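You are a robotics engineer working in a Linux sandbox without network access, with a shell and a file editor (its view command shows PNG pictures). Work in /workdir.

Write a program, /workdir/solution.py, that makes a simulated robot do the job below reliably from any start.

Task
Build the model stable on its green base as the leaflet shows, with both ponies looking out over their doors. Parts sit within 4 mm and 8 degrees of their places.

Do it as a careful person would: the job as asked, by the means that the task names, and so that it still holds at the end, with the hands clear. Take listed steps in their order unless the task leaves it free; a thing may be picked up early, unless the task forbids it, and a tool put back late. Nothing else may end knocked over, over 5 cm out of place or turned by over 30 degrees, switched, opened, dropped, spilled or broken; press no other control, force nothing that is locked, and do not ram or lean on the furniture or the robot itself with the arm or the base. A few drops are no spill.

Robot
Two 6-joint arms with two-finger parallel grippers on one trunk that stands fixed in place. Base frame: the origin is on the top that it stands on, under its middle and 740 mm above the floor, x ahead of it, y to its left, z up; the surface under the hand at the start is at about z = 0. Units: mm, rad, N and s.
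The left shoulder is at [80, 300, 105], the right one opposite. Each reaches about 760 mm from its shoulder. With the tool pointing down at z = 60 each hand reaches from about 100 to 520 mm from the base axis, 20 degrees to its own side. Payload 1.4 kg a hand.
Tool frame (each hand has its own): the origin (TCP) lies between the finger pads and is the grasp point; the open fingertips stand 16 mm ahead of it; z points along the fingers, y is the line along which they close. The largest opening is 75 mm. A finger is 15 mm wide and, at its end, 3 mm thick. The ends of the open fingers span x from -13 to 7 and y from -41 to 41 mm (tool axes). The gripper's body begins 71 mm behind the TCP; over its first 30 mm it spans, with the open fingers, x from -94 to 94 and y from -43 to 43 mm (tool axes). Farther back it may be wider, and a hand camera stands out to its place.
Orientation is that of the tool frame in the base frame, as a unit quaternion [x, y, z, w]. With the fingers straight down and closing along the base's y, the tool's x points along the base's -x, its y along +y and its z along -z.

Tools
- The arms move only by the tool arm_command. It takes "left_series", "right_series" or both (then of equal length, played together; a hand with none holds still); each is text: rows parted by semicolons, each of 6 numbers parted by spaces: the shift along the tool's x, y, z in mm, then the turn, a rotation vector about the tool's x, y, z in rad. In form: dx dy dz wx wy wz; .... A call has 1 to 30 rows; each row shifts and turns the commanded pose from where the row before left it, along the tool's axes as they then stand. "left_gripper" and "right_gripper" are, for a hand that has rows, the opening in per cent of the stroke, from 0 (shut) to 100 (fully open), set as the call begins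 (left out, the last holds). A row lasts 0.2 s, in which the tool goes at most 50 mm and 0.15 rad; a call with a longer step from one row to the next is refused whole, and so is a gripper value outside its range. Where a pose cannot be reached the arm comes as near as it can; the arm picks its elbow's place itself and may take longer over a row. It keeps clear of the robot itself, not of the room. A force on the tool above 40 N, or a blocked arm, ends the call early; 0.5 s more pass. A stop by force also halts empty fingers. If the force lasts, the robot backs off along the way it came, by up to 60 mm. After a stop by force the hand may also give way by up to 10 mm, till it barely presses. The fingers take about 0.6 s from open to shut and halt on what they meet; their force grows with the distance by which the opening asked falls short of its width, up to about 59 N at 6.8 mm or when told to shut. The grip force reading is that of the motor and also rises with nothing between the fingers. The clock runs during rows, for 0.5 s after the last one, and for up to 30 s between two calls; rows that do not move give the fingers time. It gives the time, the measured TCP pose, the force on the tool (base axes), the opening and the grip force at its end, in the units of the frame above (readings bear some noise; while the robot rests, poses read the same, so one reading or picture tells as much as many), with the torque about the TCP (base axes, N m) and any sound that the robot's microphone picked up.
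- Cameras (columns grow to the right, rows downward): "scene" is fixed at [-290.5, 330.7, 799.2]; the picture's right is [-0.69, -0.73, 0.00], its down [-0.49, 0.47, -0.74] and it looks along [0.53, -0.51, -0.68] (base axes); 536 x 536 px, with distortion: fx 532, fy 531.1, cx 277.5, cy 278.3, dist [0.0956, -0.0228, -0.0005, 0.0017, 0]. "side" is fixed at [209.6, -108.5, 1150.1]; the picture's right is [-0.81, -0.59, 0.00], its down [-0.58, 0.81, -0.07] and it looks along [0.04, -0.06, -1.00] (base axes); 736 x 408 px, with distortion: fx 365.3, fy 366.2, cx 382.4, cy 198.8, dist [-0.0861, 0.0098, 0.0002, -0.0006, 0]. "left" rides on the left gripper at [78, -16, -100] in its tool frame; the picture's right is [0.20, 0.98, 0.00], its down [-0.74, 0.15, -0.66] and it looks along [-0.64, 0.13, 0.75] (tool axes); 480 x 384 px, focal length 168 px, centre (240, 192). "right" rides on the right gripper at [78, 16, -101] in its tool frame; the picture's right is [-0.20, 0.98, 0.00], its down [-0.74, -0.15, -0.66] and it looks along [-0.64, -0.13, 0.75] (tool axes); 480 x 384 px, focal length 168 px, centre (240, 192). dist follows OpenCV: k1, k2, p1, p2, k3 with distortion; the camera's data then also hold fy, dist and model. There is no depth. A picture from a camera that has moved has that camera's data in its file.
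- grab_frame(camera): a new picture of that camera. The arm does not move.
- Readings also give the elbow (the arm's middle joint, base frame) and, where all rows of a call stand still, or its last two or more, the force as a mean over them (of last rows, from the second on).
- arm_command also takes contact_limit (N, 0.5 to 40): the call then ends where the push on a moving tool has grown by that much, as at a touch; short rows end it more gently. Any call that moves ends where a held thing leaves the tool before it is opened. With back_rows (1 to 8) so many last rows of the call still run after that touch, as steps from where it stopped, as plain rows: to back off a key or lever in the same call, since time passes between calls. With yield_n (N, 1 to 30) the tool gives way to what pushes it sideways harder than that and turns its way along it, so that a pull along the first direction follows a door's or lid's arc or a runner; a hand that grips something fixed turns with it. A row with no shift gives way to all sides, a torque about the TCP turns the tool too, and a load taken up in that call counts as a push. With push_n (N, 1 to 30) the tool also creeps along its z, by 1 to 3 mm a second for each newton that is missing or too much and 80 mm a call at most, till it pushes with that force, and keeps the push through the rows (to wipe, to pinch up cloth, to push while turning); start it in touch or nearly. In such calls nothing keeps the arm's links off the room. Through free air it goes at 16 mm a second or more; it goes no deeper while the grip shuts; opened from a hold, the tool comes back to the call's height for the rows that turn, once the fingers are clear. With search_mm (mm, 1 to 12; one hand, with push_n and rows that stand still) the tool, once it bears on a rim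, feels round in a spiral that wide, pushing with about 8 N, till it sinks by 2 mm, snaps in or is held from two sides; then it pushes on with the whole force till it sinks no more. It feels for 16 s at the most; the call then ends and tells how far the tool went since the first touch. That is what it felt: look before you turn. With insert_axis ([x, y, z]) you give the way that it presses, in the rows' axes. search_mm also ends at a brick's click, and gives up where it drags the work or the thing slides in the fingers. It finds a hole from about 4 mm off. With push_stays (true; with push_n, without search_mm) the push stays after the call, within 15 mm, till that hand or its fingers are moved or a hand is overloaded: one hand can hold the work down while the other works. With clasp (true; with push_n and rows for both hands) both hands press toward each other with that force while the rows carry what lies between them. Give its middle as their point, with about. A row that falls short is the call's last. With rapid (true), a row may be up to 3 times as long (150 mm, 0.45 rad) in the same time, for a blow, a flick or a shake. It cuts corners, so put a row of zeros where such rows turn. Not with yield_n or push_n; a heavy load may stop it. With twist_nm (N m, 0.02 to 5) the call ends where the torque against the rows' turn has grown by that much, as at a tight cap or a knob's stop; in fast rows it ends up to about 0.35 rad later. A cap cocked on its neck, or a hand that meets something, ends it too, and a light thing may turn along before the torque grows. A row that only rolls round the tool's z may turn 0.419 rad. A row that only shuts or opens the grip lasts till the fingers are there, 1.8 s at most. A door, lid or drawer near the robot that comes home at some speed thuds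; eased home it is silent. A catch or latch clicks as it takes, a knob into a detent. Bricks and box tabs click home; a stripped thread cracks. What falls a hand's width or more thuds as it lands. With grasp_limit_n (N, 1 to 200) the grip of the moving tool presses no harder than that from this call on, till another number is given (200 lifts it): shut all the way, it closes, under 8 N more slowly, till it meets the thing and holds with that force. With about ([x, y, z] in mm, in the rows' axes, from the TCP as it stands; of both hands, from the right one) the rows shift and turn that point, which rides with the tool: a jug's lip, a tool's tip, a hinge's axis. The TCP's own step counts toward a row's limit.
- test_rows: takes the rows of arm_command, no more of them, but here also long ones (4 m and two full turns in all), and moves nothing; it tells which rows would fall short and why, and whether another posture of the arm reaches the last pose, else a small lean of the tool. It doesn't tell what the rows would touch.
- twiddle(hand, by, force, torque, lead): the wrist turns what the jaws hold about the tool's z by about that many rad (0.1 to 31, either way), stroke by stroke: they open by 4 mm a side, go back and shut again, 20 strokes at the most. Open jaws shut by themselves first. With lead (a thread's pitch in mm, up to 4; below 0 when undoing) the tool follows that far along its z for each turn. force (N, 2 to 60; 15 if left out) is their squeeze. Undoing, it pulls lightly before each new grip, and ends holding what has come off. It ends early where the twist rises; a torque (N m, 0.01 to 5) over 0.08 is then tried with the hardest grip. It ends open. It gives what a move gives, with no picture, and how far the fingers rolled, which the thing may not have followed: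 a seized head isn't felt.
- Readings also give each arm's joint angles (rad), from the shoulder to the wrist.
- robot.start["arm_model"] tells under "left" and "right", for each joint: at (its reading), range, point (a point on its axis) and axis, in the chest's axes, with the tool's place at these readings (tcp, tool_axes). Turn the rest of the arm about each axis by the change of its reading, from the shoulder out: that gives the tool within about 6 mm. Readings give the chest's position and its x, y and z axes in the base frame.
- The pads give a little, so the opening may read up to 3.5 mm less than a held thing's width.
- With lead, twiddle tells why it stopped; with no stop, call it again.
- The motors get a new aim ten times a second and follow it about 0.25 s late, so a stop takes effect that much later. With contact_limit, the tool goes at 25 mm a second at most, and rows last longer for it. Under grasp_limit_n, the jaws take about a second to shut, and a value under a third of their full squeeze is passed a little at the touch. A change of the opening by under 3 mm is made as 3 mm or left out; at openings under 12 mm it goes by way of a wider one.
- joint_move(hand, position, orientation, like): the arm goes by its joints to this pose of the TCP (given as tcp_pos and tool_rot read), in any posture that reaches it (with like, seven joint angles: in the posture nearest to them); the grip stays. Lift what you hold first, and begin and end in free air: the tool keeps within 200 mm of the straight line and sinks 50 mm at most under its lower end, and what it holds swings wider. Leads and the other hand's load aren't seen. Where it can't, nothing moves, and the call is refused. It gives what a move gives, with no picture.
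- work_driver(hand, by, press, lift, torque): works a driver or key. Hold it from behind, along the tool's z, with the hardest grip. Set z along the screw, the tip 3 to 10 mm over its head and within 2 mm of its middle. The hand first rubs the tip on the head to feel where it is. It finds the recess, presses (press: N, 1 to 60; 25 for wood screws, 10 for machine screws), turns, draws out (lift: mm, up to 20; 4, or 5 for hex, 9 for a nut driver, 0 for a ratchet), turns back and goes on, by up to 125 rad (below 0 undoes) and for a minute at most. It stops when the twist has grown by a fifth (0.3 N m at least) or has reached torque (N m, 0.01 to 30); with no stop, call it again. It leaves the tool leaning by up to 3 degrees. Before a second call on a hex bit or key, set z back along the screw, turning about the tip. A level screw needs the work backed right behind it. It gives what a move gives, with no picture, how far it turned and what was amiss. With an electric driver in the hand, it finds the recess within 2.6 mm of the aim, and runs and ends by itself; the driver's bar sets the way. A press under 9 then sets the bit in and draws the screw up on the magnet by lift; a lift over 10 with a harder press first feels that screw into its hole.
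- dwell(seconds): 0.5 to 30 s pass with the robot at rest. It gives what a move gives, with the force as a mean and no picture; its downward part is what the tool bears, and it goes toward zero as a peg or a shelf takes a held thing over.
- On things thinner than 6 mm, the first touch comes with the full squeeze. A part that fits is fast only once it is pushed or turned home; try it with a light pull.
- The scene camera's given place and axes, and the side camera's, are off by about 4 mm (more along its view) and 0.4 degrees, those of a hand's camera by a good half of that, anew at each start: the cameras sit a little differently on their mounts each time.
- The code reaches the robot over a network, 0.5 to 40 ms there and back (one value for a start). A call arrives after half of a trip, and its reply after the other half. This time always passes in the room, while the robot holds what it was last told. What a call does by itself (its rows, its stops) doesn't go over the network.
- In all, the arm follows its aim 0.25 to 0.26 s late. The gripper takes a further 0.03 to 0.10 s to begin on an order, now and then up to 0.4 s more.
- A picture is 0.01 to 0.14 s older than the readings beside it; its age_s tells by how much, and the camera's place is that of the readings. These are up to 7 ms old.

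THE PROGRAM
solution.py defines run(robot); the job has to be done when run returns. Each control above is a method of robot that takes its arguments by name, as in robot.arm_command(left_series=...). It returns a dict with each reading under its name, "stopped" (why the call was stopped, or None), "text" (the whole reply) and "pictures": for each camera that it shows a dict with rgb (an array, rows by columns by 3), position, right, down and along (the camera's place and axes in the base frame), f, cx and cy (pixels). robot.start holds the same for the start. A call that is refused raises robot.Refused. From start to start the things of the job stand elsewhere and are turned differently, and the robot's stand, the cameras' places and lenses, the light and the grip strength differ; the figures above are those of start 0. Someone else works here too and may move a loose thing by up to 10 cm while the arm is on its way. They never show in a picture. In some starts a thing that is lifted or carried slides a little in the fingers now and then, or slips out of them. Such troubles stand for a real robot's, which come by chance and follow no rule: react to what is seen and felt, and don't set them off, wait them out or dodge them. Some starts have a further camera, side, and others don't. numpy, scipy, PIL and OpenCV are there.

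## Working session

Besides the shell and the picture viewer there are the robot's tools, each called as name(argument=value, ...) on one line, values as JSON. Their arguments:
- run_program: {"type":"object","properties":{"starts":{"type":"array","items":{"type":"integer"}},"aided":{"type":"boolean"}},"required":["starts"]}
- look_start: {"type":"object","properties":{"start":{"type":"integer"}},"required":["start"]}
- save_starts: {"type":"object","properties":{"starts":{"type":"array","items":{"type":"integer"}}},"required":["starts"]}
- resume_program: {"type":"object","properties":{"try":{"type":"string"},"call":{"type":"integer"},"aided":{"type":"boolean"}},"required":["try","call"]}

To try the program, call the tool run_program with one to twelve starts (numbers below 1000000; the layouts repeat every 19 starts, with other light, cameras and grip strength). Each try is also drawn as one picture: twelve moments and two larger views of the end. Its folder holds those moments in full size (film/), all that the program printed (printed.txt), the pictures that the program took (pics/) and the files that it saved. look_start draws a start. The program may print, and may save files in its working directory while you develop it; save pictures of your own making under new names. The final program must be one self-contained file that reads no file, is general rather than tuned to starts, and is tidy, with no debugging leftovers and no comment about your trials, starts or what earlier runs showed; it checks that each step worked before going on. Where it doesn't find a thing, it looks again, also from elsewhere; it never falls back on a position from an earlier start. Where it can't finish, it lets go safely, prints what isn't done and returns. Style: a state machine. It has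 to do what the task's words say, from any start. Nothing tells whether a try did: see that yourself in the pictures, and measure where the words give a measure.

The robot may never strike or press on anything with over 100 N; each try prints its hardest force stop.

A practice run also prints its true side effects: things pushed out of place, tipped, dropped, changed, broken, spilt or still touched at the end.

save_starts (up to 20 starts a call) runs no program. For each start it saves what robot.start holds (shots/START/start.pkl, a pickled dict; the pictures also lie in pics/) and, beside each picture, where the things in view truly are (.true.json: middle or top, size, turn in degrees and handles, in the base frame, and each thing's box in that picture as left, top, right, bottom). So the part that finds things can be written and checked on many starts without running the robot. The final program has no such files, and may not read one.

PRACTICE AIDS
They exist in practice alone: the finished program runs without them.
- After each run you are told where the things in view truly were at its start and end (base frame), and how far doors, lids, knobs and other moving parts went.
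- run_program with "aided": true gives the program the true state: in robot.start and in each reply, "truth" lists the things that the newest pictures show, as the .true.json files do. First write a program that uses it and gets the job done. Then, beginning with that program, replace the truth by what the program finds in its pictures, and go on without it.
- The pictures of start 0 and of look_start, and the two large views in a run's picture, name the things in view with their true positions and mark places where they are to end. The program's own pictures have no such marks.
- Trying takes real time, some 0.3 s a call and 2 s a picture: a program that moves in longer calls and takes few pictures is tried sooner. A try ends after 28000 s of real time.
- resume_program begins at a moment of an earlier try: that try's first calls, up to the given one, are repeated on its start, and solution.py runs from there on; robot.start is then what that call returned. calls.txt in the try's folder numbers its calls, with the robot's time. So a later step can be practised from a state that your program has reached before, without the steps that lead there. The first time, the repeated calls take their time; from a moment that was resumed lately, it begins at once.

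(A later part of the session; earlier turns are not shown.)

View /workdir/tmp/m.png

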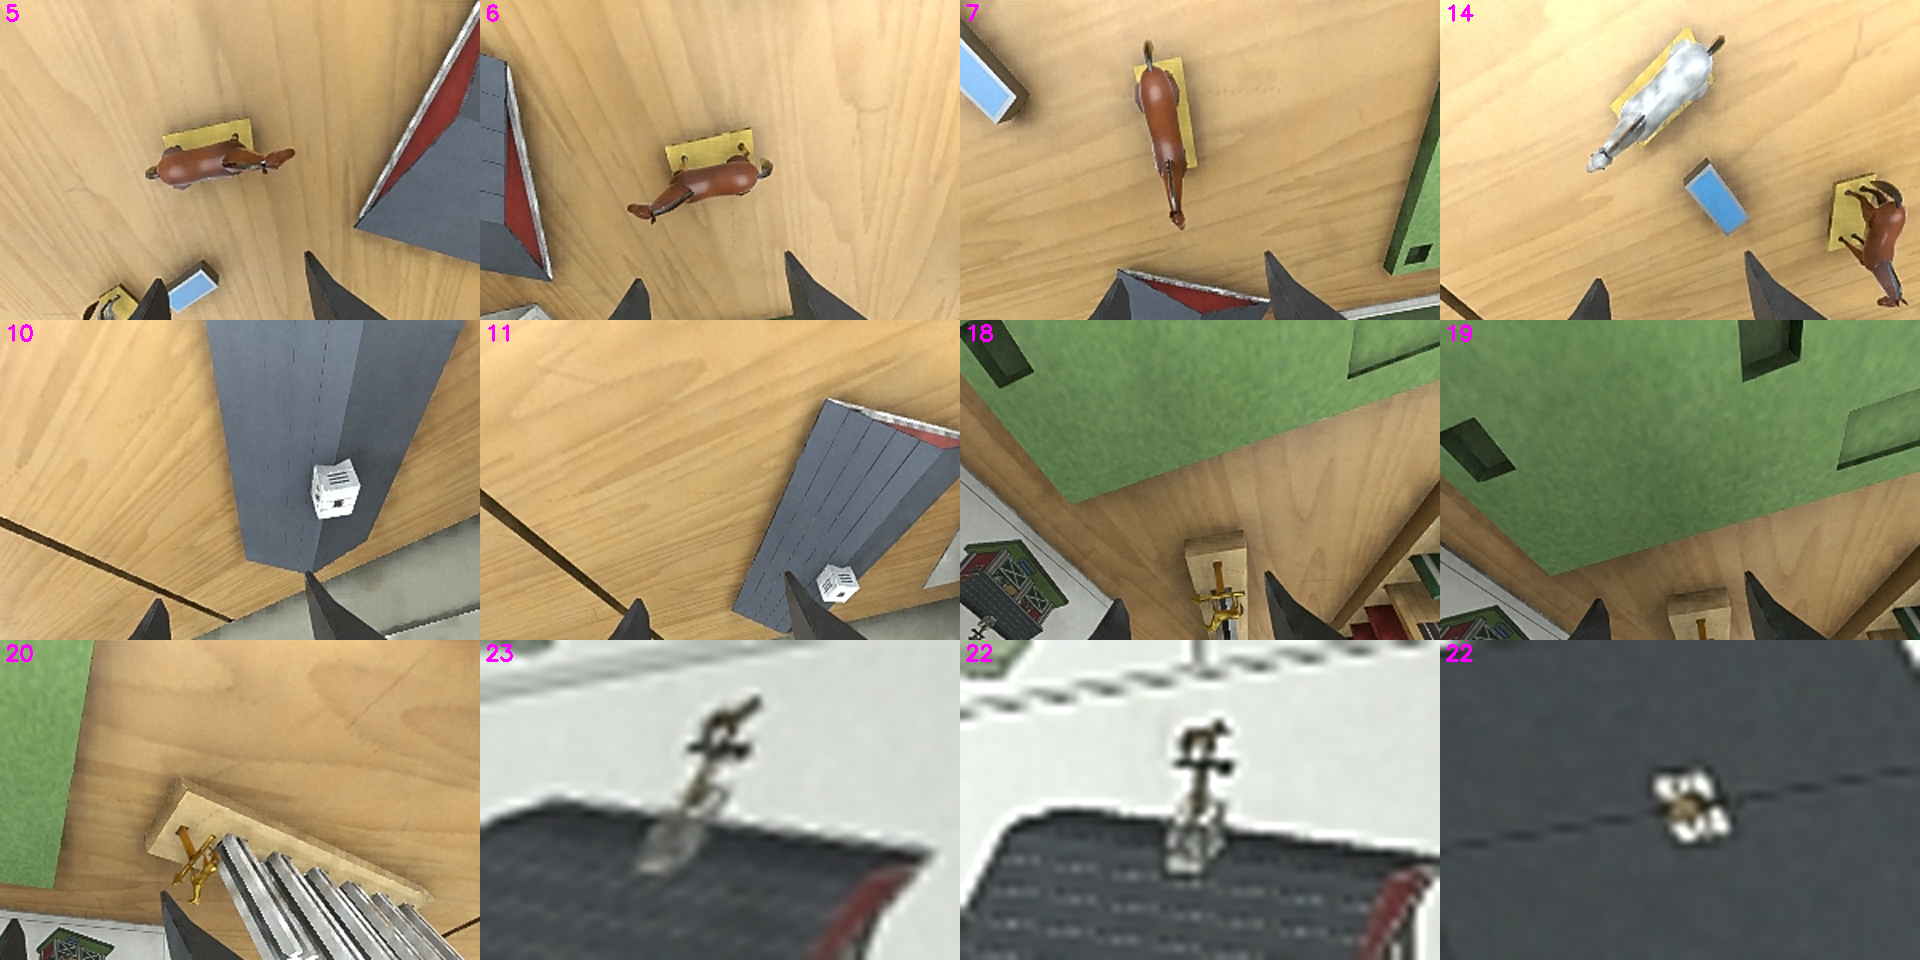

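```bash
cd /workdir && ls -la . dev tmp runs && cat dev/k.py
```

```text
.:
total 40
drwxr-xr-x  8 agent agent 4096 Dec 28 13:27 .
drwxr-xr-x 22 root  root  4096 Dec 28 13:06 ..
drwxr-xr-x  3 agent agent 4096 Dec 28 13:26 dev
drwxr-xr-x  2 agent agent 4096 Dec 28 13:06 pics
drwxr-xr-x  7 agent agent 4096 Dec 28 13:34 runs
drwxr-xr-x 20 agent agent 4096 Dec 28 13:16 shots
-rw-r--r--  1 agent agent 1295 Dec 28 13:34 solution.py
drwxr-xr-x  3 agent agent 4096 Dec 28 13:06 start0
drwxr-xr-x  2 agent agent 4096 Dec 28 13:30 tmp

dev:
total 36
drwxr-xr-x 3 agent agent 4096 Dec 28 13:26 .
drwxr-xr-x 8 agent agent 4096 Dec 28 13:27 ..
drwxr-xr-x 2 agent agent 4096 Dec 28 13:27 __pycache__
-rw-r--r-- 1 agent agent 5062 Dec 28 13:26 ba.py
-rw-r--r-- 1 agent agent 3249 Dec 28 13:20 k.py
-rw-r--r-- 1 agent agent 5265 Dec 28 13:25 v0.py
-rw-r--r-- 1 agent agent 1921 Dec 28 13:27 x.py

runs:
total 28
drwxr-xr-x 7 agent agent 4096 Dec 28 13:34 .
drwxr-xr-x 8 agent agent 4096 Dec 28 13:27 ..
drwxr-xr-x 4 agent agent 4096 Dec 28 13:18 002_start0
drwxr-xr-x 4 agent agent 4096 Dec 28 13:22 003_start0
drwxr-xr-x 4 agent agent 4096 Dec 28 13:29 004_start0
drwxr-xr-x 4 agent agent 4096 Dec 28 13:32 005_start0
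drwxr-xr-x 4 agent agent 4096 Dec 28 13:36 006_start3

tmp:
total 7804
drwxr-xr-x 2 agent agent    4096 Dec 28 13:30 .
drwxr-xr-x 8 agent agent    4096 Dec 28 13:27 ..
-rw-r--r-- 1 agent agent    3928 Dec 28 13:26 c2.pkl
-rw-r--r-- 1 agent agent    1176 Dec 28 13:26 c2.py
-rw-r--r-- 1 agent agent     760 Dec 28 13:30 c3.py
-rw-r--r-- 1 agent agent    1093 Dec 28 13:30 c4.py
-rw-r--r-- 1 agent agent    2634 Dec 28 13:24 cb.py
-rw-r--r-- 1 agent agent    1252 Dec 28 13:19 k0.py
-rw-r--r-- 1 agent agent     860 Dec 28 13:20 k1.py
-rw-r--r-- 1 agent agent 2230939 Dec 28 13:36 m.png
-rw-r--r-- 1 agent agent 1358832 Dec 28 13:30 m1.png
-rw-r--r-- 1 agent agent 4344210 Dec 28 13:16 m2.png
-rw-r--r-- 1 agent agent     692 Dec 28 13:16 mont.py
-rw-r--r-- 1 agent agent     865 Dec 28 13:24 rect.py
-rw-r--r-- 1 agent agent     519 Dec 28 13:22 show.py
-rw-r--r-- 1 agent agent     947 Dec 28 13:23 zoom.py
import numpy as np, cv2
from scipy.spatial.transform import Rotation as Rt
SIDE={'left':1.0,'right':-1.0}
def rot(v): return cv2.Rodrigues(np.asarray(v,float).reshape(3,1))[0]
def rotvec(R): return Rt.from_matrix(R).as_rotvec()
def pose(R=np.eye(3),p=(0,0,0)):
    T=np.eye(4);T[:3,:3]=R;T[:3,3]=p;return T
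def inv(T): return pose(T[:3,:3].T,-T[:3,:3].T@T[:3,3])
def Rx(a): c,s=np.cos(a),np.sin(a); return np.array([[1,0,0],[0,c,-s],[0,s,c]])
def Ry(a): c,s=np.cos(a),np.sin(a); return np.array([[c,0,s],[0,1,0],[-s,0,c]])
def Rz(a): c,s=np.cos(a),np.sin(a); return np.array([[c,-s,0],[s,c,0],[0,0,1]])
def apply(T,P): return np.asarray(P)@T[:3,:3].T+T[:3,3]
def joints(r,h):
    q=r[h+'_joint angles'];s=-SIDE[h]
    return np.array([s*q[0],q[1],q[3],q[4],s*(q[5]-np.pi/2),s*q[6]])
def limits(h):
    lo=np.array([-2.583,-1.5359,0.035,-1.5359,-1.5359,-2.0595]);hi=np.array([3.019,2.0595,3.054,1.5359,1.5359,2.0595])
    if h=='left': lo[0],hi[0]=-3.019,2.583
    return lo,hi
def frames(h,q):
    T1=pose(Rz(q[0]),(60,300*SIDE[h],105))
    T2=T1@pose(Ry(q[1]),(20,0,0))
    T3=T2@pose(Ry(q[2]),(0,0,264))
    T4=T3@pose(Ry(q[3]),(-60,0,245))
    T5=T4@pose(Rx(q[4]),(0,0,74))
    T6=T5@pose(Rz(q[5]))
    return T1,T2,T3,T4,T5,T6@pose(p=(44,0,166.3))
def fk(h,q): return frames(h,q)[5]
def ik(h,T):
    R=T[:3,:3];W=T[:3,3]-R@np.array([44,0,166.3])-np.array([60,300*SIDE[h],105])
    a=np.arctan2(W[1],W[0]);M=Rz(-a)@R
    q5=-np.arcsin(np.clip(M[1,2],-1,1));pitch=np.arctan2(M[0,2],M[2,2])%(2*np.pi);q6=np.arctan2(M[1,0],M[1,1])
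    r=np.hypot(W[0],W[1])-20-74*np.sin(pitch);z=W[2]-74*np.cos(pitch)
    L1,L2=264,np.hypot(60,245);d=np.hypot(r,z)
    c=(d*d-L1*L1-L2*L2)/(2*L1*L2)
    if abs(c)>1: return None
    e=np.arccos(c);q2=np.arctan2(r,z)-np.arctan2(L2*np.sin(e),L1+L2*c);q3=e+np.arctan2(60,245)
    return np.array([a,q2,q3,pitch-q2-q3,q5,q6])
def margin(h,q):
    if q is None: return -1
    lo,hi=limits(h);return min((q-lo).min(),(hi-q).min(),q[2]-0.24-0.2)
def tcp(r,h): return pose(Rt.from_quat(r[h+'_tool_rot']).as_matrix(),r[h+'_tcp_pos'])
def cam_pose(p): 
    R=np.array([p['right'],p['down'],p['along']],float).T
    u,_,v=np.linalg.svd(R); return pose(u@v,p['position'])
def mount(h):
    s=SIDE[h]
    return cam_pose(dict(right=[.203*s,.979,0],down=[-.738,.153*s,-.657],along=[-.643,.133*s,.754],position=[78,-16*s,-100.5]))
def down_pose(p,yaw=0,tilt=0,lean=0):
    return pose(Rz(yaw)@Ry(np.pi-tilt)@Rx(lean),p)
def rows_for(C,path):
    rows=[]
    for T in path:
        D=inv(C)@T;w=rotvec(D[:3,:3]);rows.append(np.r_[D[:3,3],w]);C=T
    return rows
def fmt(rows): return ';'.join(' '.join('%.3f'%v for v in r[:3])+' '+' '.join('%.5f'%v for v in r[3:]) for r in rows)
def joint_path(h,q0,q1,mm=40,rad=.12):
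    n=1
    while True:
        P=[fk(h,q0+(q1-q0)*k/n) for k in range(n+1)]
        R=np.array(rows_for(P[0],P[1:]))
        m=max(np.linalg.norm(R[:,:3],axis=1).max()/mm,np.linalg.norm(R[:,3:],axis=1).max()/rad)
        if m<=1: return P[1:]
        n=int(np.ceil(n*m+1e-6))
def line_path(A,B,mm=40,rad=.12):
    w=rotvec(A[:3,:3].T@B[:3,:3]);d=B[:3,3]-A[:3,3]
    n=max(1,int(np.ceil(max(np.linalg.norm(d)/mm,np.linalg.norm(w)/rad))))
    return [pose(A[:3,:3]@rot(w*k/n),A[:3,3]+d*k/n) for k in range(1,n+1)]
```

```bash
cd /workdir && cat dev/x.py dev/v0.py dev/ba.py tmp/c2.py tmp/show.py tmp/zoom.py
```

```text
import pickle, time
from k import *
class X:
    def __init__(s,robot):
        s.robot=robot;s.r=robot.start;s.C={h:tcp(s.r,h) for h in SIDE};s.log=[]
    def send(s,h,path,**kw):
        rows=rows_for(s.C[h],path)
        for i in range(0,len(rows),30):
            s.r=s.robot.arm_command(**{h+'_series':fmt(rows[i:i+30])},**kw)
            if s.r['stopped'] or 'out of reach' in s.r['text']:
                print('STOP',s.r['stopped'],[l for l in s.r['text'].split('\n') if 'reach' in l]);s.C[h]=tcp(s.r,h);return False
        s.C[h]=path[-1];return True
    def jgo(s,h,T,**kw):
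        return s.send(h,joint_path(h,ik(h,s.C[h]),ik(h,T))+[T],**kw)
    def lgo(s,h,T,mm=40,**kw):
        return s.send(h,line_path(s.C[h],T,mm)+[T],**kw)
    def snap(s,h,tag='',cam=None):
        p=s.robot.grab_frame(camera=cam or h)['pictures'][cam or h]
        s.log.append(dict(h=h,cam=cam or h,tag=tag,pic=p,r={k:v for k,v in s.r.items() if k not in('pictures',)},C=s.C[h].copy()))
        E=inv(s.C[h])@tcp(s.r,h)
        print(len(s.log)-1,tag,h,np.round(s.C[h][:3,3]),np.round(tcp(s.r,h)[:3,3]-s.C[h][:3,3],1),np.round(np.degrees(rotvec(E[:3,:3])),2),s.r[h+'_wrist_force'])
    def save(s): pickle.dump(s.log,open('log.pkl','wb'))
def look_pose(h,cam,target,zmin=140,aim=(240,110),prefer=None):
    M=mount(h);d=np.array(target,float)-cam;d/=np.linalg.norm(d)
    r=np.array([(aim[0]-240)/167.6,(aim[1]-192)/167.6,1]);r/=np.linalg.norm(r)
    ax=np.cross(r,d);R0=rot(ax/np.linalg.norm(ax)*np.arccos(r@d));best=None
    pts=np.array([[0,45,18],[0,-45,18],[30,60,-71],[30,-60,-71],[-90,60,-71],[-90,-60,-71],[95,0,-90],[-44,0,-240]])
    for a in np.radians(np.arange(0,360,5)):
        T=pose(rot(d*a)@R0,cam)@inv(M);m=margin(h,ik(h,T))
        if m>0.05 and apply(T,pts)[:,2].min()>zmin:
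            sc=min(m,.3)-T[2,2]*.3
            if best is None or sc>best[0]: best=(sc,T)
    return None if best is None else best[1]
from k import *
# paint: typical colour
PAINT=dict(table=(215,165,105),grass=(115,155,85),grass_side=(70,105,50),socket=(45,60,35),white=(205,205,200),groove=(70,70,70),
 rack=(215,180,115),red=(150,45,50),tan=(200,155,85),green=(45,100,60),dark=(50,45,45),slate=(90,95,112),blue=(95,155,230),
 yellow=(205,175,65),grey=(90,90,95),hand=(60,60,65),gold=(170,125,30))
GAMMA=2.2
NAMES=list(PAINT);COL=np.array([PAINT[n] for n in NAMES],float);PI={n:i for i,n in enumerate(NAMES)}
class Shape:
    def __init__(s): s.F=[];s.paint=[]
    def face(s,o,u,v,paint): s.F.append(np.array([o,u,v],float));s.paint.append(PI[paint]);return s
    def box(s,c,size,paint,top=None):
        c=np.array(c,float);E=np.diag(np.array(size,float))
        for a in range(3):
            u,v,w=E[(a+1)%3],E[(a+2)%3],E[a]
            s.face(c+w/2-u/2-v/2,u,v,top if (a==2 and top) else paint);s.face(c-w/2-u/2-v/2,v,u,paint)
        return s
    def patch(s,c,sx,sy,paint):
        return s.face((c[0]-sx/2,c[1]-sy/2,c[2]+.02),(sx,0,0),(0,sy,0),paint)
    def done(s): s.F=np.array(s.F);s.paint=np.array(s.paint);return s
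class View:
    def __init__(s,pic):
        s.rgb=pic['rgb'].astype('f4');s.f=pic['f'];s.c=np.array([pic['cx']-.5,pic['cy']-.5]);s.T=cam_pose(pic);s.h,s.w=s.rgb.shape[:2]
    def px(s,P): return P[...,:2]/P[...,2:]*s.f+s.c
    def ray(s,uv): return np.concatenate([(uv-s.c)/s.f,np.ones(uv.shape[:-1]+(1,))],-1)
    def at(s,uv,img=None):
        m=uv.reshape(len(uv),-1,2).astype('f4')
        return cv2.remap(s.rgb if img is None else img,m,None,cv2.INTER_LINEAR,borderMode=cv2.BORDER_REPLICATE).reshape(uv.shape[:-1]+(-1,))
def cam_faces(items):
    F=[];own=[];paint=[];idx=[]
    for k,(sh,T) in enumerate(items):
        f=sh.F@T[:3,:3].T;f[:,0]+=T[:3,3]
        front=np.einsum('ij,ij->i',np.cross(f[:,1],f[:,2]),f[:,0])<-1e-6
        F.append(f[front]);own+= [k]*front.sum();paint.append(sh.paint[front]);idx.append(np.nonzero(front)[0])
    return np.concatenate(F),np.array(own),np.concatenate(paint),np.concatenate(idx)
def cast(F,rays):
    H=np.linalg.inv(F.transpose(0,2,1)).astype('f4');r=rays.astype('f4')
    w,a,b=(r@H[:,k].T for k in range(3))
    w[(a<0)|(b<0)|(a>w)|(b>w)]=0
    j=w.argmax(1);w=w[np.arange(len(j)),j]
    return np.where(w>0,j,-1),1/np.maximum(w,1e-9)
def samples(view,items,use,step=3.0):
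    F,own,paint,idx=cam_faces(items)
    out=[]
    for j in np.nonzero(np.isin(own,use))[0]:
        o,u,v=F[j]
        for e,(a,d) in enumerate(((o,u),(o+u,v),(o+u+v,-u),(o+v,-v))):
            t0,t1=0,1;z0,z1=a[2],a[2]+d[2]
            if max(z0,z1)<25: continue
            if z0<25: t0=(25-z0)/d[2]
            if z1<25: t1=(25-z0)/d[2]
            A,B=a+t0*d,a+t1*d;pa,pb=view.px(A),view.px(B);l=np.linalg.norm(pb-pa)
            if l<3.5: continue
            n=max(1,int((l-3)/step));k=(1.5+(l-3)*(np.arange(n)+.5)/n)/l
            t=k*A[2]/(k*A[2]+(1-k)*B[2]);t=t0+t*(t1-t0)
            tg=(pb-pa)/l
            out.append(np.column_stack([a+t[:,None]*d,np.tile([-tg[1],tg[0],j,e],(n,1)),t]))
    S=np.concatenate(out);uv=view.px(S[:,:3])
    S=S[(uv[:,0]>3)&(uv[:,0]<view.w-4)&(uv[:,1]>3)&(uv[:,1]<view.h-4)]
    uv=view.px(S[:,:3]);N=S[:,3:5];j=S[:,5].astype(int)
    ji,zi=cast(F,view.ray(uv-.4*N));jo,zo=cast(F,view.ray(uv+.4*N))
    ok=(ji==j)&(jo>=0)&(zo>S[:,2]*.97)&(paint[jo]!=paint[j])&(paint[jo]!=PI['hand'])
    for d in (-2.5,2.5):
        jj,_=cast(F,view.ray(uv+d*N));ok&=paint[jj]!=PI['hand']
    return dict(P=S[ok,:3],N=N[ok],uv=uv[ok],own=own[j[ok]],face=idx[j[ok]],edge=S[ok,6].astype(int),t=S[ok,7],a=paint[j[ok]],b=paint[jo[ok]])
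def feat(c):
    c=c+8;t=c.sum(-1)
    return np.stack([(c[...,0]-c[...,2])/t*4,(2*c[...,1]-c[...,0]-c[...,2])/t*4,np.log(t)*.8],-1)
def measure(view,S,R):
    s=np.arange(-R-2.5,R+2.51,.5);N=S['N'];Tg=N[:,::-1]*[1,-1]
    prof=sum(view.at(S['uv'][:,None]+s[None,:,None]*N[:,None]+k*Tg[:,None]) for k in(-1,0,1))/3
    f=feat(prof);d=feat(COL[S['b']])-feat(COL[S['a']]);m=np.linalg.norm(d,axis=1);d/=m[:,None]
    g=np.einsum('nsk,nk->ns',f[:,4:]-f[:,:-4],d)[:,3:-3]/m[:,None];ss=s[5:-5]
    k=(np.minimum(g,1.0)+.1*g-.3*(ss/R)**2).argmax(1);n=np.arange(len(k));q=g[n,k];k=k+5
    prof=(prof/255)**GAMMA;dc=prof[n,k+3]-prof[n,k-3]
    w=np.arange(-4,5);gr=np.einsum('nsk,nk->ns',prof[n[:,None],k[:,None]+w+1]-prof[n[:,None],k[:,None]+w-1],dc)
    gr=np.maximum(gr-.5*gr[:,2:-2].max(1,keepdims=True),0)+1e-9
    off=s[k]+(gr*w*.5).sum(1)/gr.sum(1)
    return off,q
def jac(view,P,N):
    # derivative of the normal offset by a shift of the camera-frame point
    z=P[:,2];g=np.column_stack([N[:,0],N[:,1],-(N[:,0]*P[:,0]+N[:,1]*P[:,1])/z])*(view.f/z)[:,None]
    return g
def twist(x): return pose(rot(x[3:]),x[:3])
TABLE=Shape().patch((300,0,-.02),4000,4000,'table').done()
def draw(view,S,off=None,w=None,sc=3):
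    im=cv2.resize(view.rgb[...,::-1].astype('u1'),None,fx=sc,fy=sc,interpolation=cv2.INTER_CUBIC)
    for i,uv in enumerate(S['uv']):
        p=((uv+.5)*sc-.5);c=(255,0,255) if w is None or w[i]>.3 else (0,0,255)
        cv2.circle(im,tuple(np.round(p).astype(int)),1,c,-1)
        if off is not None and (w is None or w[i]>.3):
            cv2.line(im,tuple(np.round(p).astype(int)),tuple(np.round(p+S['N'][i]*off[i]*sc).astype(int)),(255,255,0),1)
    return im
from v0 import *
import pickle,glob
np.set_printoptions(precision=2,suppress=True,linewidth=170)
class BA:
    def __init__(s,run,ids,par,build,sig=None):
        s.L=pickle.load(open(glob.glob(f'/workdir/runs/{run}*/log.pkl')[0],'rb'));s.ids=list(ids);s.par=dict(par);s.build=build
        s.V={i:View(e['pic']) for i,e in enumerate(s.L)};s.arm={h:np.zeros(15) for h in SIDE};s.loc={i:np.zeros(6) for i in range(len(s.L))}
        s.hand={};s.sig=sig or {}
        for h in SIDE:
            ims=[e['pic']['rgb'].max(2) for e in s.L if e['cam']==h and e['r'][h+'_opening']>74]
            if ims:
                st=np.percentile(ims,70,axis=0);s.hand[h]=cv2.dilate((st<110).astype('u1'),np.ones((7,7)))
    def cam(s,i,a=None,l=None):
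        e=s.L[i];h=e['h'];a=s.arm[h] if a is None else a;l=s.loc[i] if l is None else l
        A=tcp(e['r'],h);q=ik(h,A);M=inv(A)@s.V[i].T
        return pose(p=a[12:15])@fk(h,q+a[:6])@twist(a[6:12])@twist(l)@M
    def obs(s,i,R,items=None,use=None):
        items=items or s.build(s.par);T=inv(s.cam(i));v=s.V[i]
        S=samples(v,[(sh,T@B) for sh,B in items]+[(TABLE,T)],list(range(len(items))) if use is None else use,2)
        ok=(s.hand[s.L[i]['h']][S['uv'][:,1].astype(int),S['uv'][:,0].astype(int)]==0)&(np.linalg.norm(feat(COL[S['a']])-feat(COL[S['b']]),axis=1)>.35)&(S['P'][:,2]<420)
        S={k:a[ok] for k,a in S.items()};off,q=measure(v,S,R);return S,off,q
    def step(s,R,free=(),use=None,report=False):
        free=list(free);n=len(s.ids);m=30+6*n+len(free);items=s.build(s.par)
        def allF(items): return [np.concatenate([apply(B,sh.F[:,0])[:,None],sh.F[:,1:]@B[:3,:3].T],1) for sh,B in items]
        F0=allF(items);start=np.cumsum([0]+[len(f) for f in F0]);F0=np.concatenate(F0)
        dF=[(np.concatenate(allF(s.build({**s.par,k:s.par[k]+.01})))-F0)*100 for k in free]
        Js=[];offs=[];qs=[]
        for k,i in enumerate(s.ids):
            S,off,q=s.obs(i,R,items,use);g=jac(s.V[i],S['P'],S['N']);Jc=-np.hstack([g,np.cross(S['P'],g)]);J=np.zeros((len(off),m))
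            h=s.L[i]['h'];T=s.cam(i);o=0 if h=='left' else 15
            def d(T2): D=inv(T)@T2;return np.r_[D[:3,3],rotvec(D[:3,:3])]*1e4
            J[:,o:o+15]=Jc@np.array([d(s.cam(i,a=s.arm[h]+1e-4*np.eye(15)[j])) for j in range(15)]).T
            J[:,30+6*k:36+6*k]=Jc@np.array([d(s.cam(i,l=s.loc[i]+1e-4*np.eye(6)[j])) for j in range(6)]).T
            e=S['edge'][:,None];t=S['t'][:,None];gw=g@T[:3,:3].T
            for j,D in enumerate(dF):
                F=D[start[S['own']]+S['face']];o_,u,v=F[:,0],F[:,1],F[:,2]
                J[:,30+6*n+j]=(gw*np.where(e==0,o_+t*u,np.where(e==1,o_+u+t*v,np.where(e==2,o_+u+v-t*u,o_+v-t*v)))).sum(1)
            Js.append(J);offs.append(off);qs.append(q)
        J=np.vstack(Js);off=np.concatenate(offs);q=np.concatenate(qs)
        sa=[.03]*6+[3]*3+[.03]*3+[2]*3
        sg=np.array(sa*2+([1]*3+[.005]*3)*n+[s.sig.get(k,3) for k in free]);x0=np.concatenate([s.arm['left'],s.arm['right']]+[s.loc[i] for i in s.ids]+[np.zeros(len(free))])
        x=np.zeros(m)
        for it in range(5):
            w=(q>.25)/(1+((off-J@x)/(max(R/6,.35)*(2 if it==0 else 1)))**2)**1.5/(R/2)**2
            x=np.linalg.solve(J.T@(w[:,None]*J)+np.diag(sg**-2.),J.T@(w*off)-x0/sg**2)
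        s.arm['left']+=x[:15];s.arm['right']+=x[15:30]
        for k,i in enumerate(s.ids): s.loc[i]+=x[30+6*k:36+6*k]
        for j,k in enumerate(free): s.par[k]+=x[30+6*n+j]
        if report:
            print('res',np.median(abs(off[q>.25])).round(3),'inl',np.mean((abs(off)<.6)&(q>.25)).round(2),{k:round(float(s.par[k]),2) for k in free})
    def show(s,i,sc=2,crop=None,use=None):
        S,off,q=s.obs(i,2,use=use);im=draw(s.V[i],S,off,(q>.25)*1.,sc)
        x,y,w,h=crop or (0,0,480,260);im=im[y*sc:(y+h)*sc,x*sc:(x+w)*sc].copy();cv2.putText(im,str(i),(5,20),0,.7,(255,255,0),2);return im
    def rect(s,i,B,half,sc=3,grid=10):
        X,Y=np.meshgrid(np.arange(-half[0],half[0],1/sc),-np.arange(-half[1],half[1],1/sc))
        P=apply(inv(s.cam(i))@B,np.stack([X,Y,0*X],-1));P[...,2]=np.maximum(P[...,2],1);uv=s.V[i].px(P).astype('f4')
        im=cv2.remap(s.L[i]['pic']['rgb'][...,::-1].copy(),uv,None,cv2.INTER_CUBIC)
        for x in range(-half[0]//grid*grid,half[0],grid):
            for y in range(-half[1]//grid*grid,half[1],grid):
                cv2.circle(im,(int((x+half[0])*sc),int((half[1]-y)*sc)),2 if x%(5*grid)==0 and y%(5*grid)==0 else 1,(0,0,255) if x==0 or y==0 else (255,0,255),-1)
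        cv2.putText(im,str(i),(5,20),0,.7,(255,255,0),2);return im
def base():
    s=Shape().box((0,0,8),(260,194,16),'grass_side','grass')
    for x in(-110,0,110):
        for y in(80,-30): s.patch((x,y,16),18.8,18.8,'socket')
    return s.done()
def post(pil=5.5,core=7,H=117):
    s=Shape().box((0,0,H/2),(core,core,H),'groove','white')
    for x in(-1,1):
        for y in(-1,1): s.box((x*(9-pil/2),y*(9-pil/2),H/2),(pil,pil,H),'white')
    return s.done()
def panel(paint,H): return Shape().box((0,0,H/2),(101,5,H),paint).done()
def flat(x,y,yaw,z=0): return pose(Rz(np.radians(yaw)),(x,y,z))
import sys; sys.path.insert(0,'dev'); sys.path.insert(0,'tmp')
from ba import *
from mont import mont
par=dict(px=447,py=28,pa=-86.7,pp=48,wx=244,wy=66.3,wa=-9.4,wp=39,pil=5.5,core=7)
def build(p):
    P=flat(p['px'],p['py'],p['pa']);W=flat(p['wx'],p['wy'],p['wa'])
    it=[(base(),flat(253,-212,2))]
    it+=[(post(p['pil'],p['core']),P@pose(p=((k-2.5)*p['pp'],0,5))) for k in range(6)]
    it+=[(panel(c,H),W@pose(p=(0,(3-k)*p['wp'],5))) for k,(c,H) in enumerate([('red',100)]*4+[('tan',100)]+[('green',56)]*2)]
    return it
b=BA('003',[1,2,3,4,5,6,7,8,9,10,11,12,13,14,19],par,build)
for R in (14,10,6,3): b.step(R,use=[0],report=True)
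b.ids+=[30,31,32,33,34,35]
for R in (14,14,10,6,4): b.step(R,use=[0,7,8,9,10],report=True)
b.ids+=[0,18,20,36,37,38,39]
for R in (6,4,3,2,2,2): b.step(R,par,report=True)
print(b.arm['left'][:6]*57.3,b.arm['left'][6:9],b.arm['left'][9:12]*57.3,b.arm['left'][12:])
print(b.arm['right'][:6]*57.3,b.arm['right'][6:9],b.arm['right'][9:12]*57.3,b.arm['right'][12:])
l=np.array([b.loc[i] for i in b.ids]);print(l.std(0)*[1,1,1,57,57,57])
pickle.dump((b.arm,b.loc,b.par),open('tmp/c2.pkl','wb'))
mont([b.show(i) for i in (1,32,33,34,37,39)],2)
import sys,pickle,cv2,numpy as np
sys.path.insert(0,'/workdir/tmp')
from mont import mont
run=sys.argv[1];idx=[int(a) for a in sys.argv[2].split(',')];cols=int(sys.argv[3]);sc=float(sys.argv[4]);hh=int(sys.argv[5]) if len(sys.argv)>5 else 384
import glob
L=pickle.load(open(glob.glob(f'runs/{run}*/log.pkl')[0],'rb'))
ims=[]
for i in idx:
    im=cv2.resize(L[i]['pic']['rgb'][:hh,:,::-1],None,fx=sc,fy=sc,interpolation=cv2.INTER_CUBIC)
    cv2.putText(im,str(i),(5,20),0,.7,(255,0,255),2);ims.append(im)
mont(ims,cols)
import sys,pickle,cv2,numpy as np,glob
sys.path.insert(0,'/workdir/tmp')
from mont import mont
# usage: zoom.py run cols scale i:x:y:w:h ...
run=sys.argv[1];cols=int(sys.argv[2]);sc=int(sys.argv[3])
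L=pickle.load(open(glob.glob(f'runs/{run}*/log.pkl')[0],'rb'))
ims=[]
for a in sys.argv[4:]:
    i,x,y,w,h=map(int,a.split(':'))
    im=cv2.resize(L[i]['pic']['rgb'][y:y+h,x:x+w,::-1],None,fx=sc,fy=sc,interpolation=cv2.INTER_CUBIC)
    for u in range((x+9)//10*10,x+w,10):
        cv2.line(im,(int((u-x+.5)*sc),0),(int((u-x+.5)*sc),6),(255,0,255),1)
        if u%20==0: cv2.putText(im,str(u),(int((u-x+.5)*sc)-12,18),0,.4,(255,0,255),1)
    for u in range((y+9)//10*10,y+h,10):
        cv2.line(im,(0,int((u-y+.5)*sc)),(6,int((u-y+.5)*sc)),(255,0,255),1)
        if u%20==0: cv2.putText(im,str(u),(8,int((u-y+.5)*sc)+4),0,.4,(255,0,255),1)
    cv2.putText(im,'#%d'%i,(im.shape[1]-50,im.shape[0]-8),0,.6,(255,255,0),2);ims.append(im)
mont(ims,cols)
```

View /workdir/start0/pics/000_scene.png

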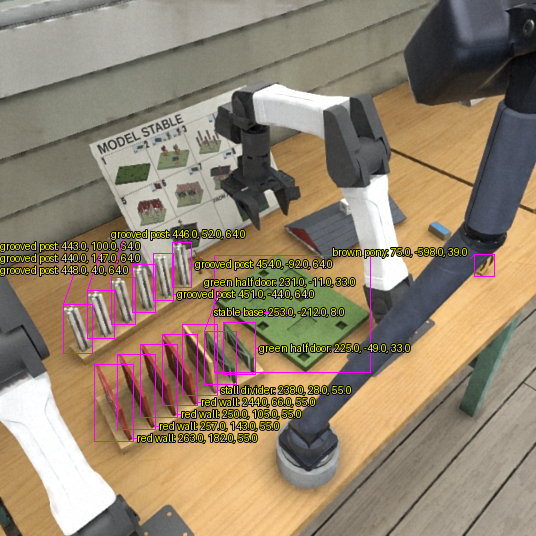

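```bash
cd /workdir && cat tmp/mont.py && python tmp/show.py 006 4,5,6,7,8,9,10,11,12,13,14,15 3 1.3 270
```

```text
import cv2, numpy as np, sys, os
def mont(files, cols, size=None, out='tmp/m.png'):
    ims=[]
    for f in files:
        im=cv2.imread(f) if isinstance(f,str) else f
        if im is None: im=np.zeros((10,10,3),np.uint8)
        if size:
            s=min(size[0]/im.shape[1], size[1]/im.shape[0])
            im=cv2.resize(im,None,fx=s,fy=s,interpolation=cv2.INTER_AREA if s<1 else cv2.INTER_CUBIC)
        ims.append(im)
    W=max(i.shape[1] for i in ims);H=max(i.shape[0] for i in ims)
    rows=(len(ims)+cols-1)//cols
    M=np.zeros((rows*H,cols*W,3),np.uint8)
    for k,i in enumerate(ims):
        r,c=divmod(k,cols); M[r*H:r*H+i.shape[0],c*W:c*W+i.shape[1]]=i
    cv2.imwrite(out,M)
```

View /workdir/tmp/m.png

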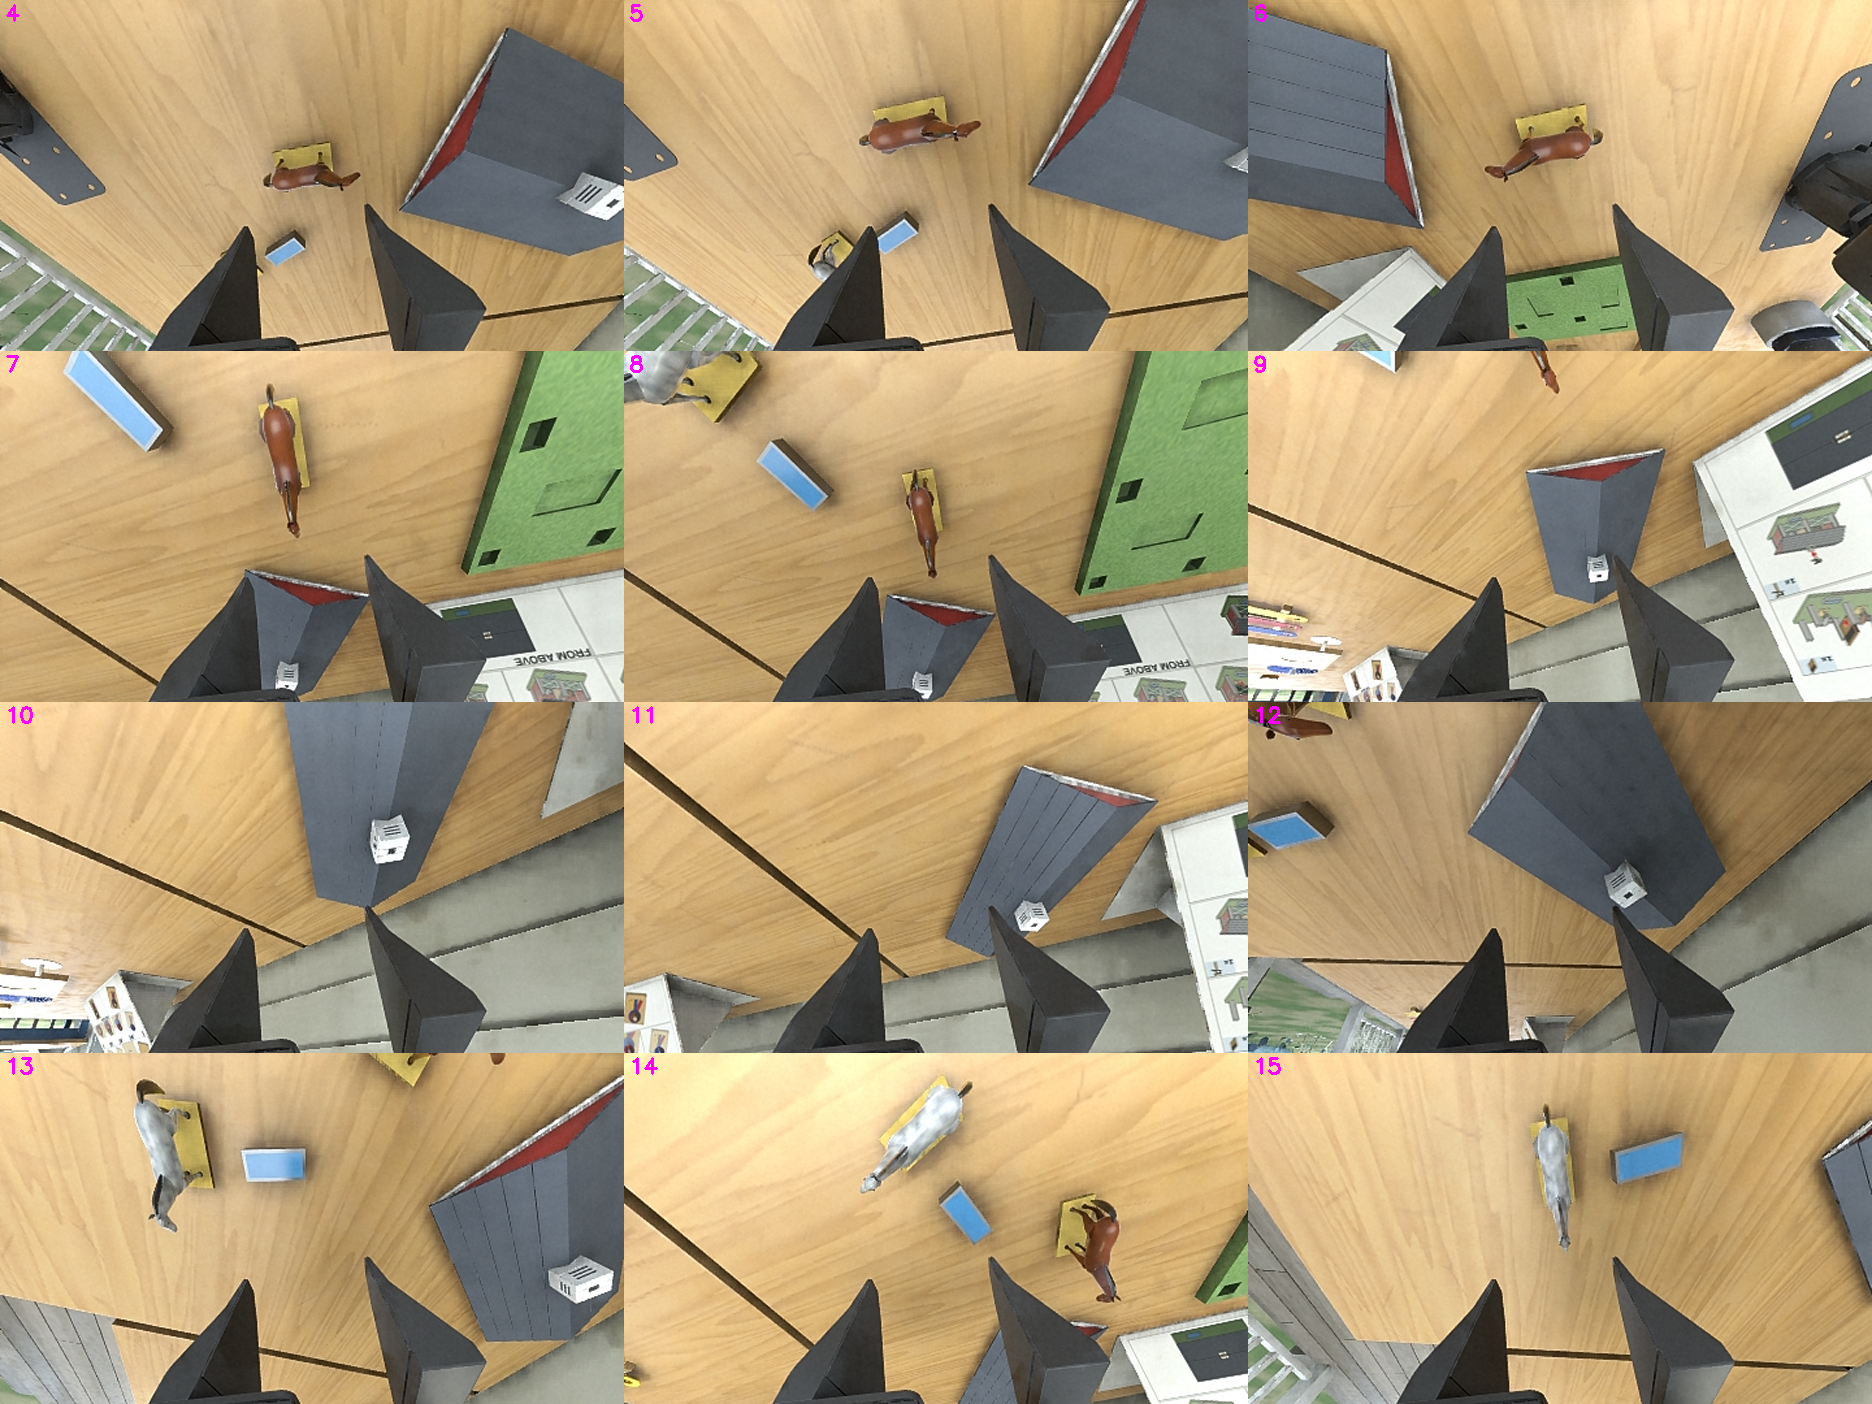

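```bash
cd /workdir && python tmp/show.py 006 17,18,19,20,21,22,23,24 3 1.3 300
```

```text
(no output)
```

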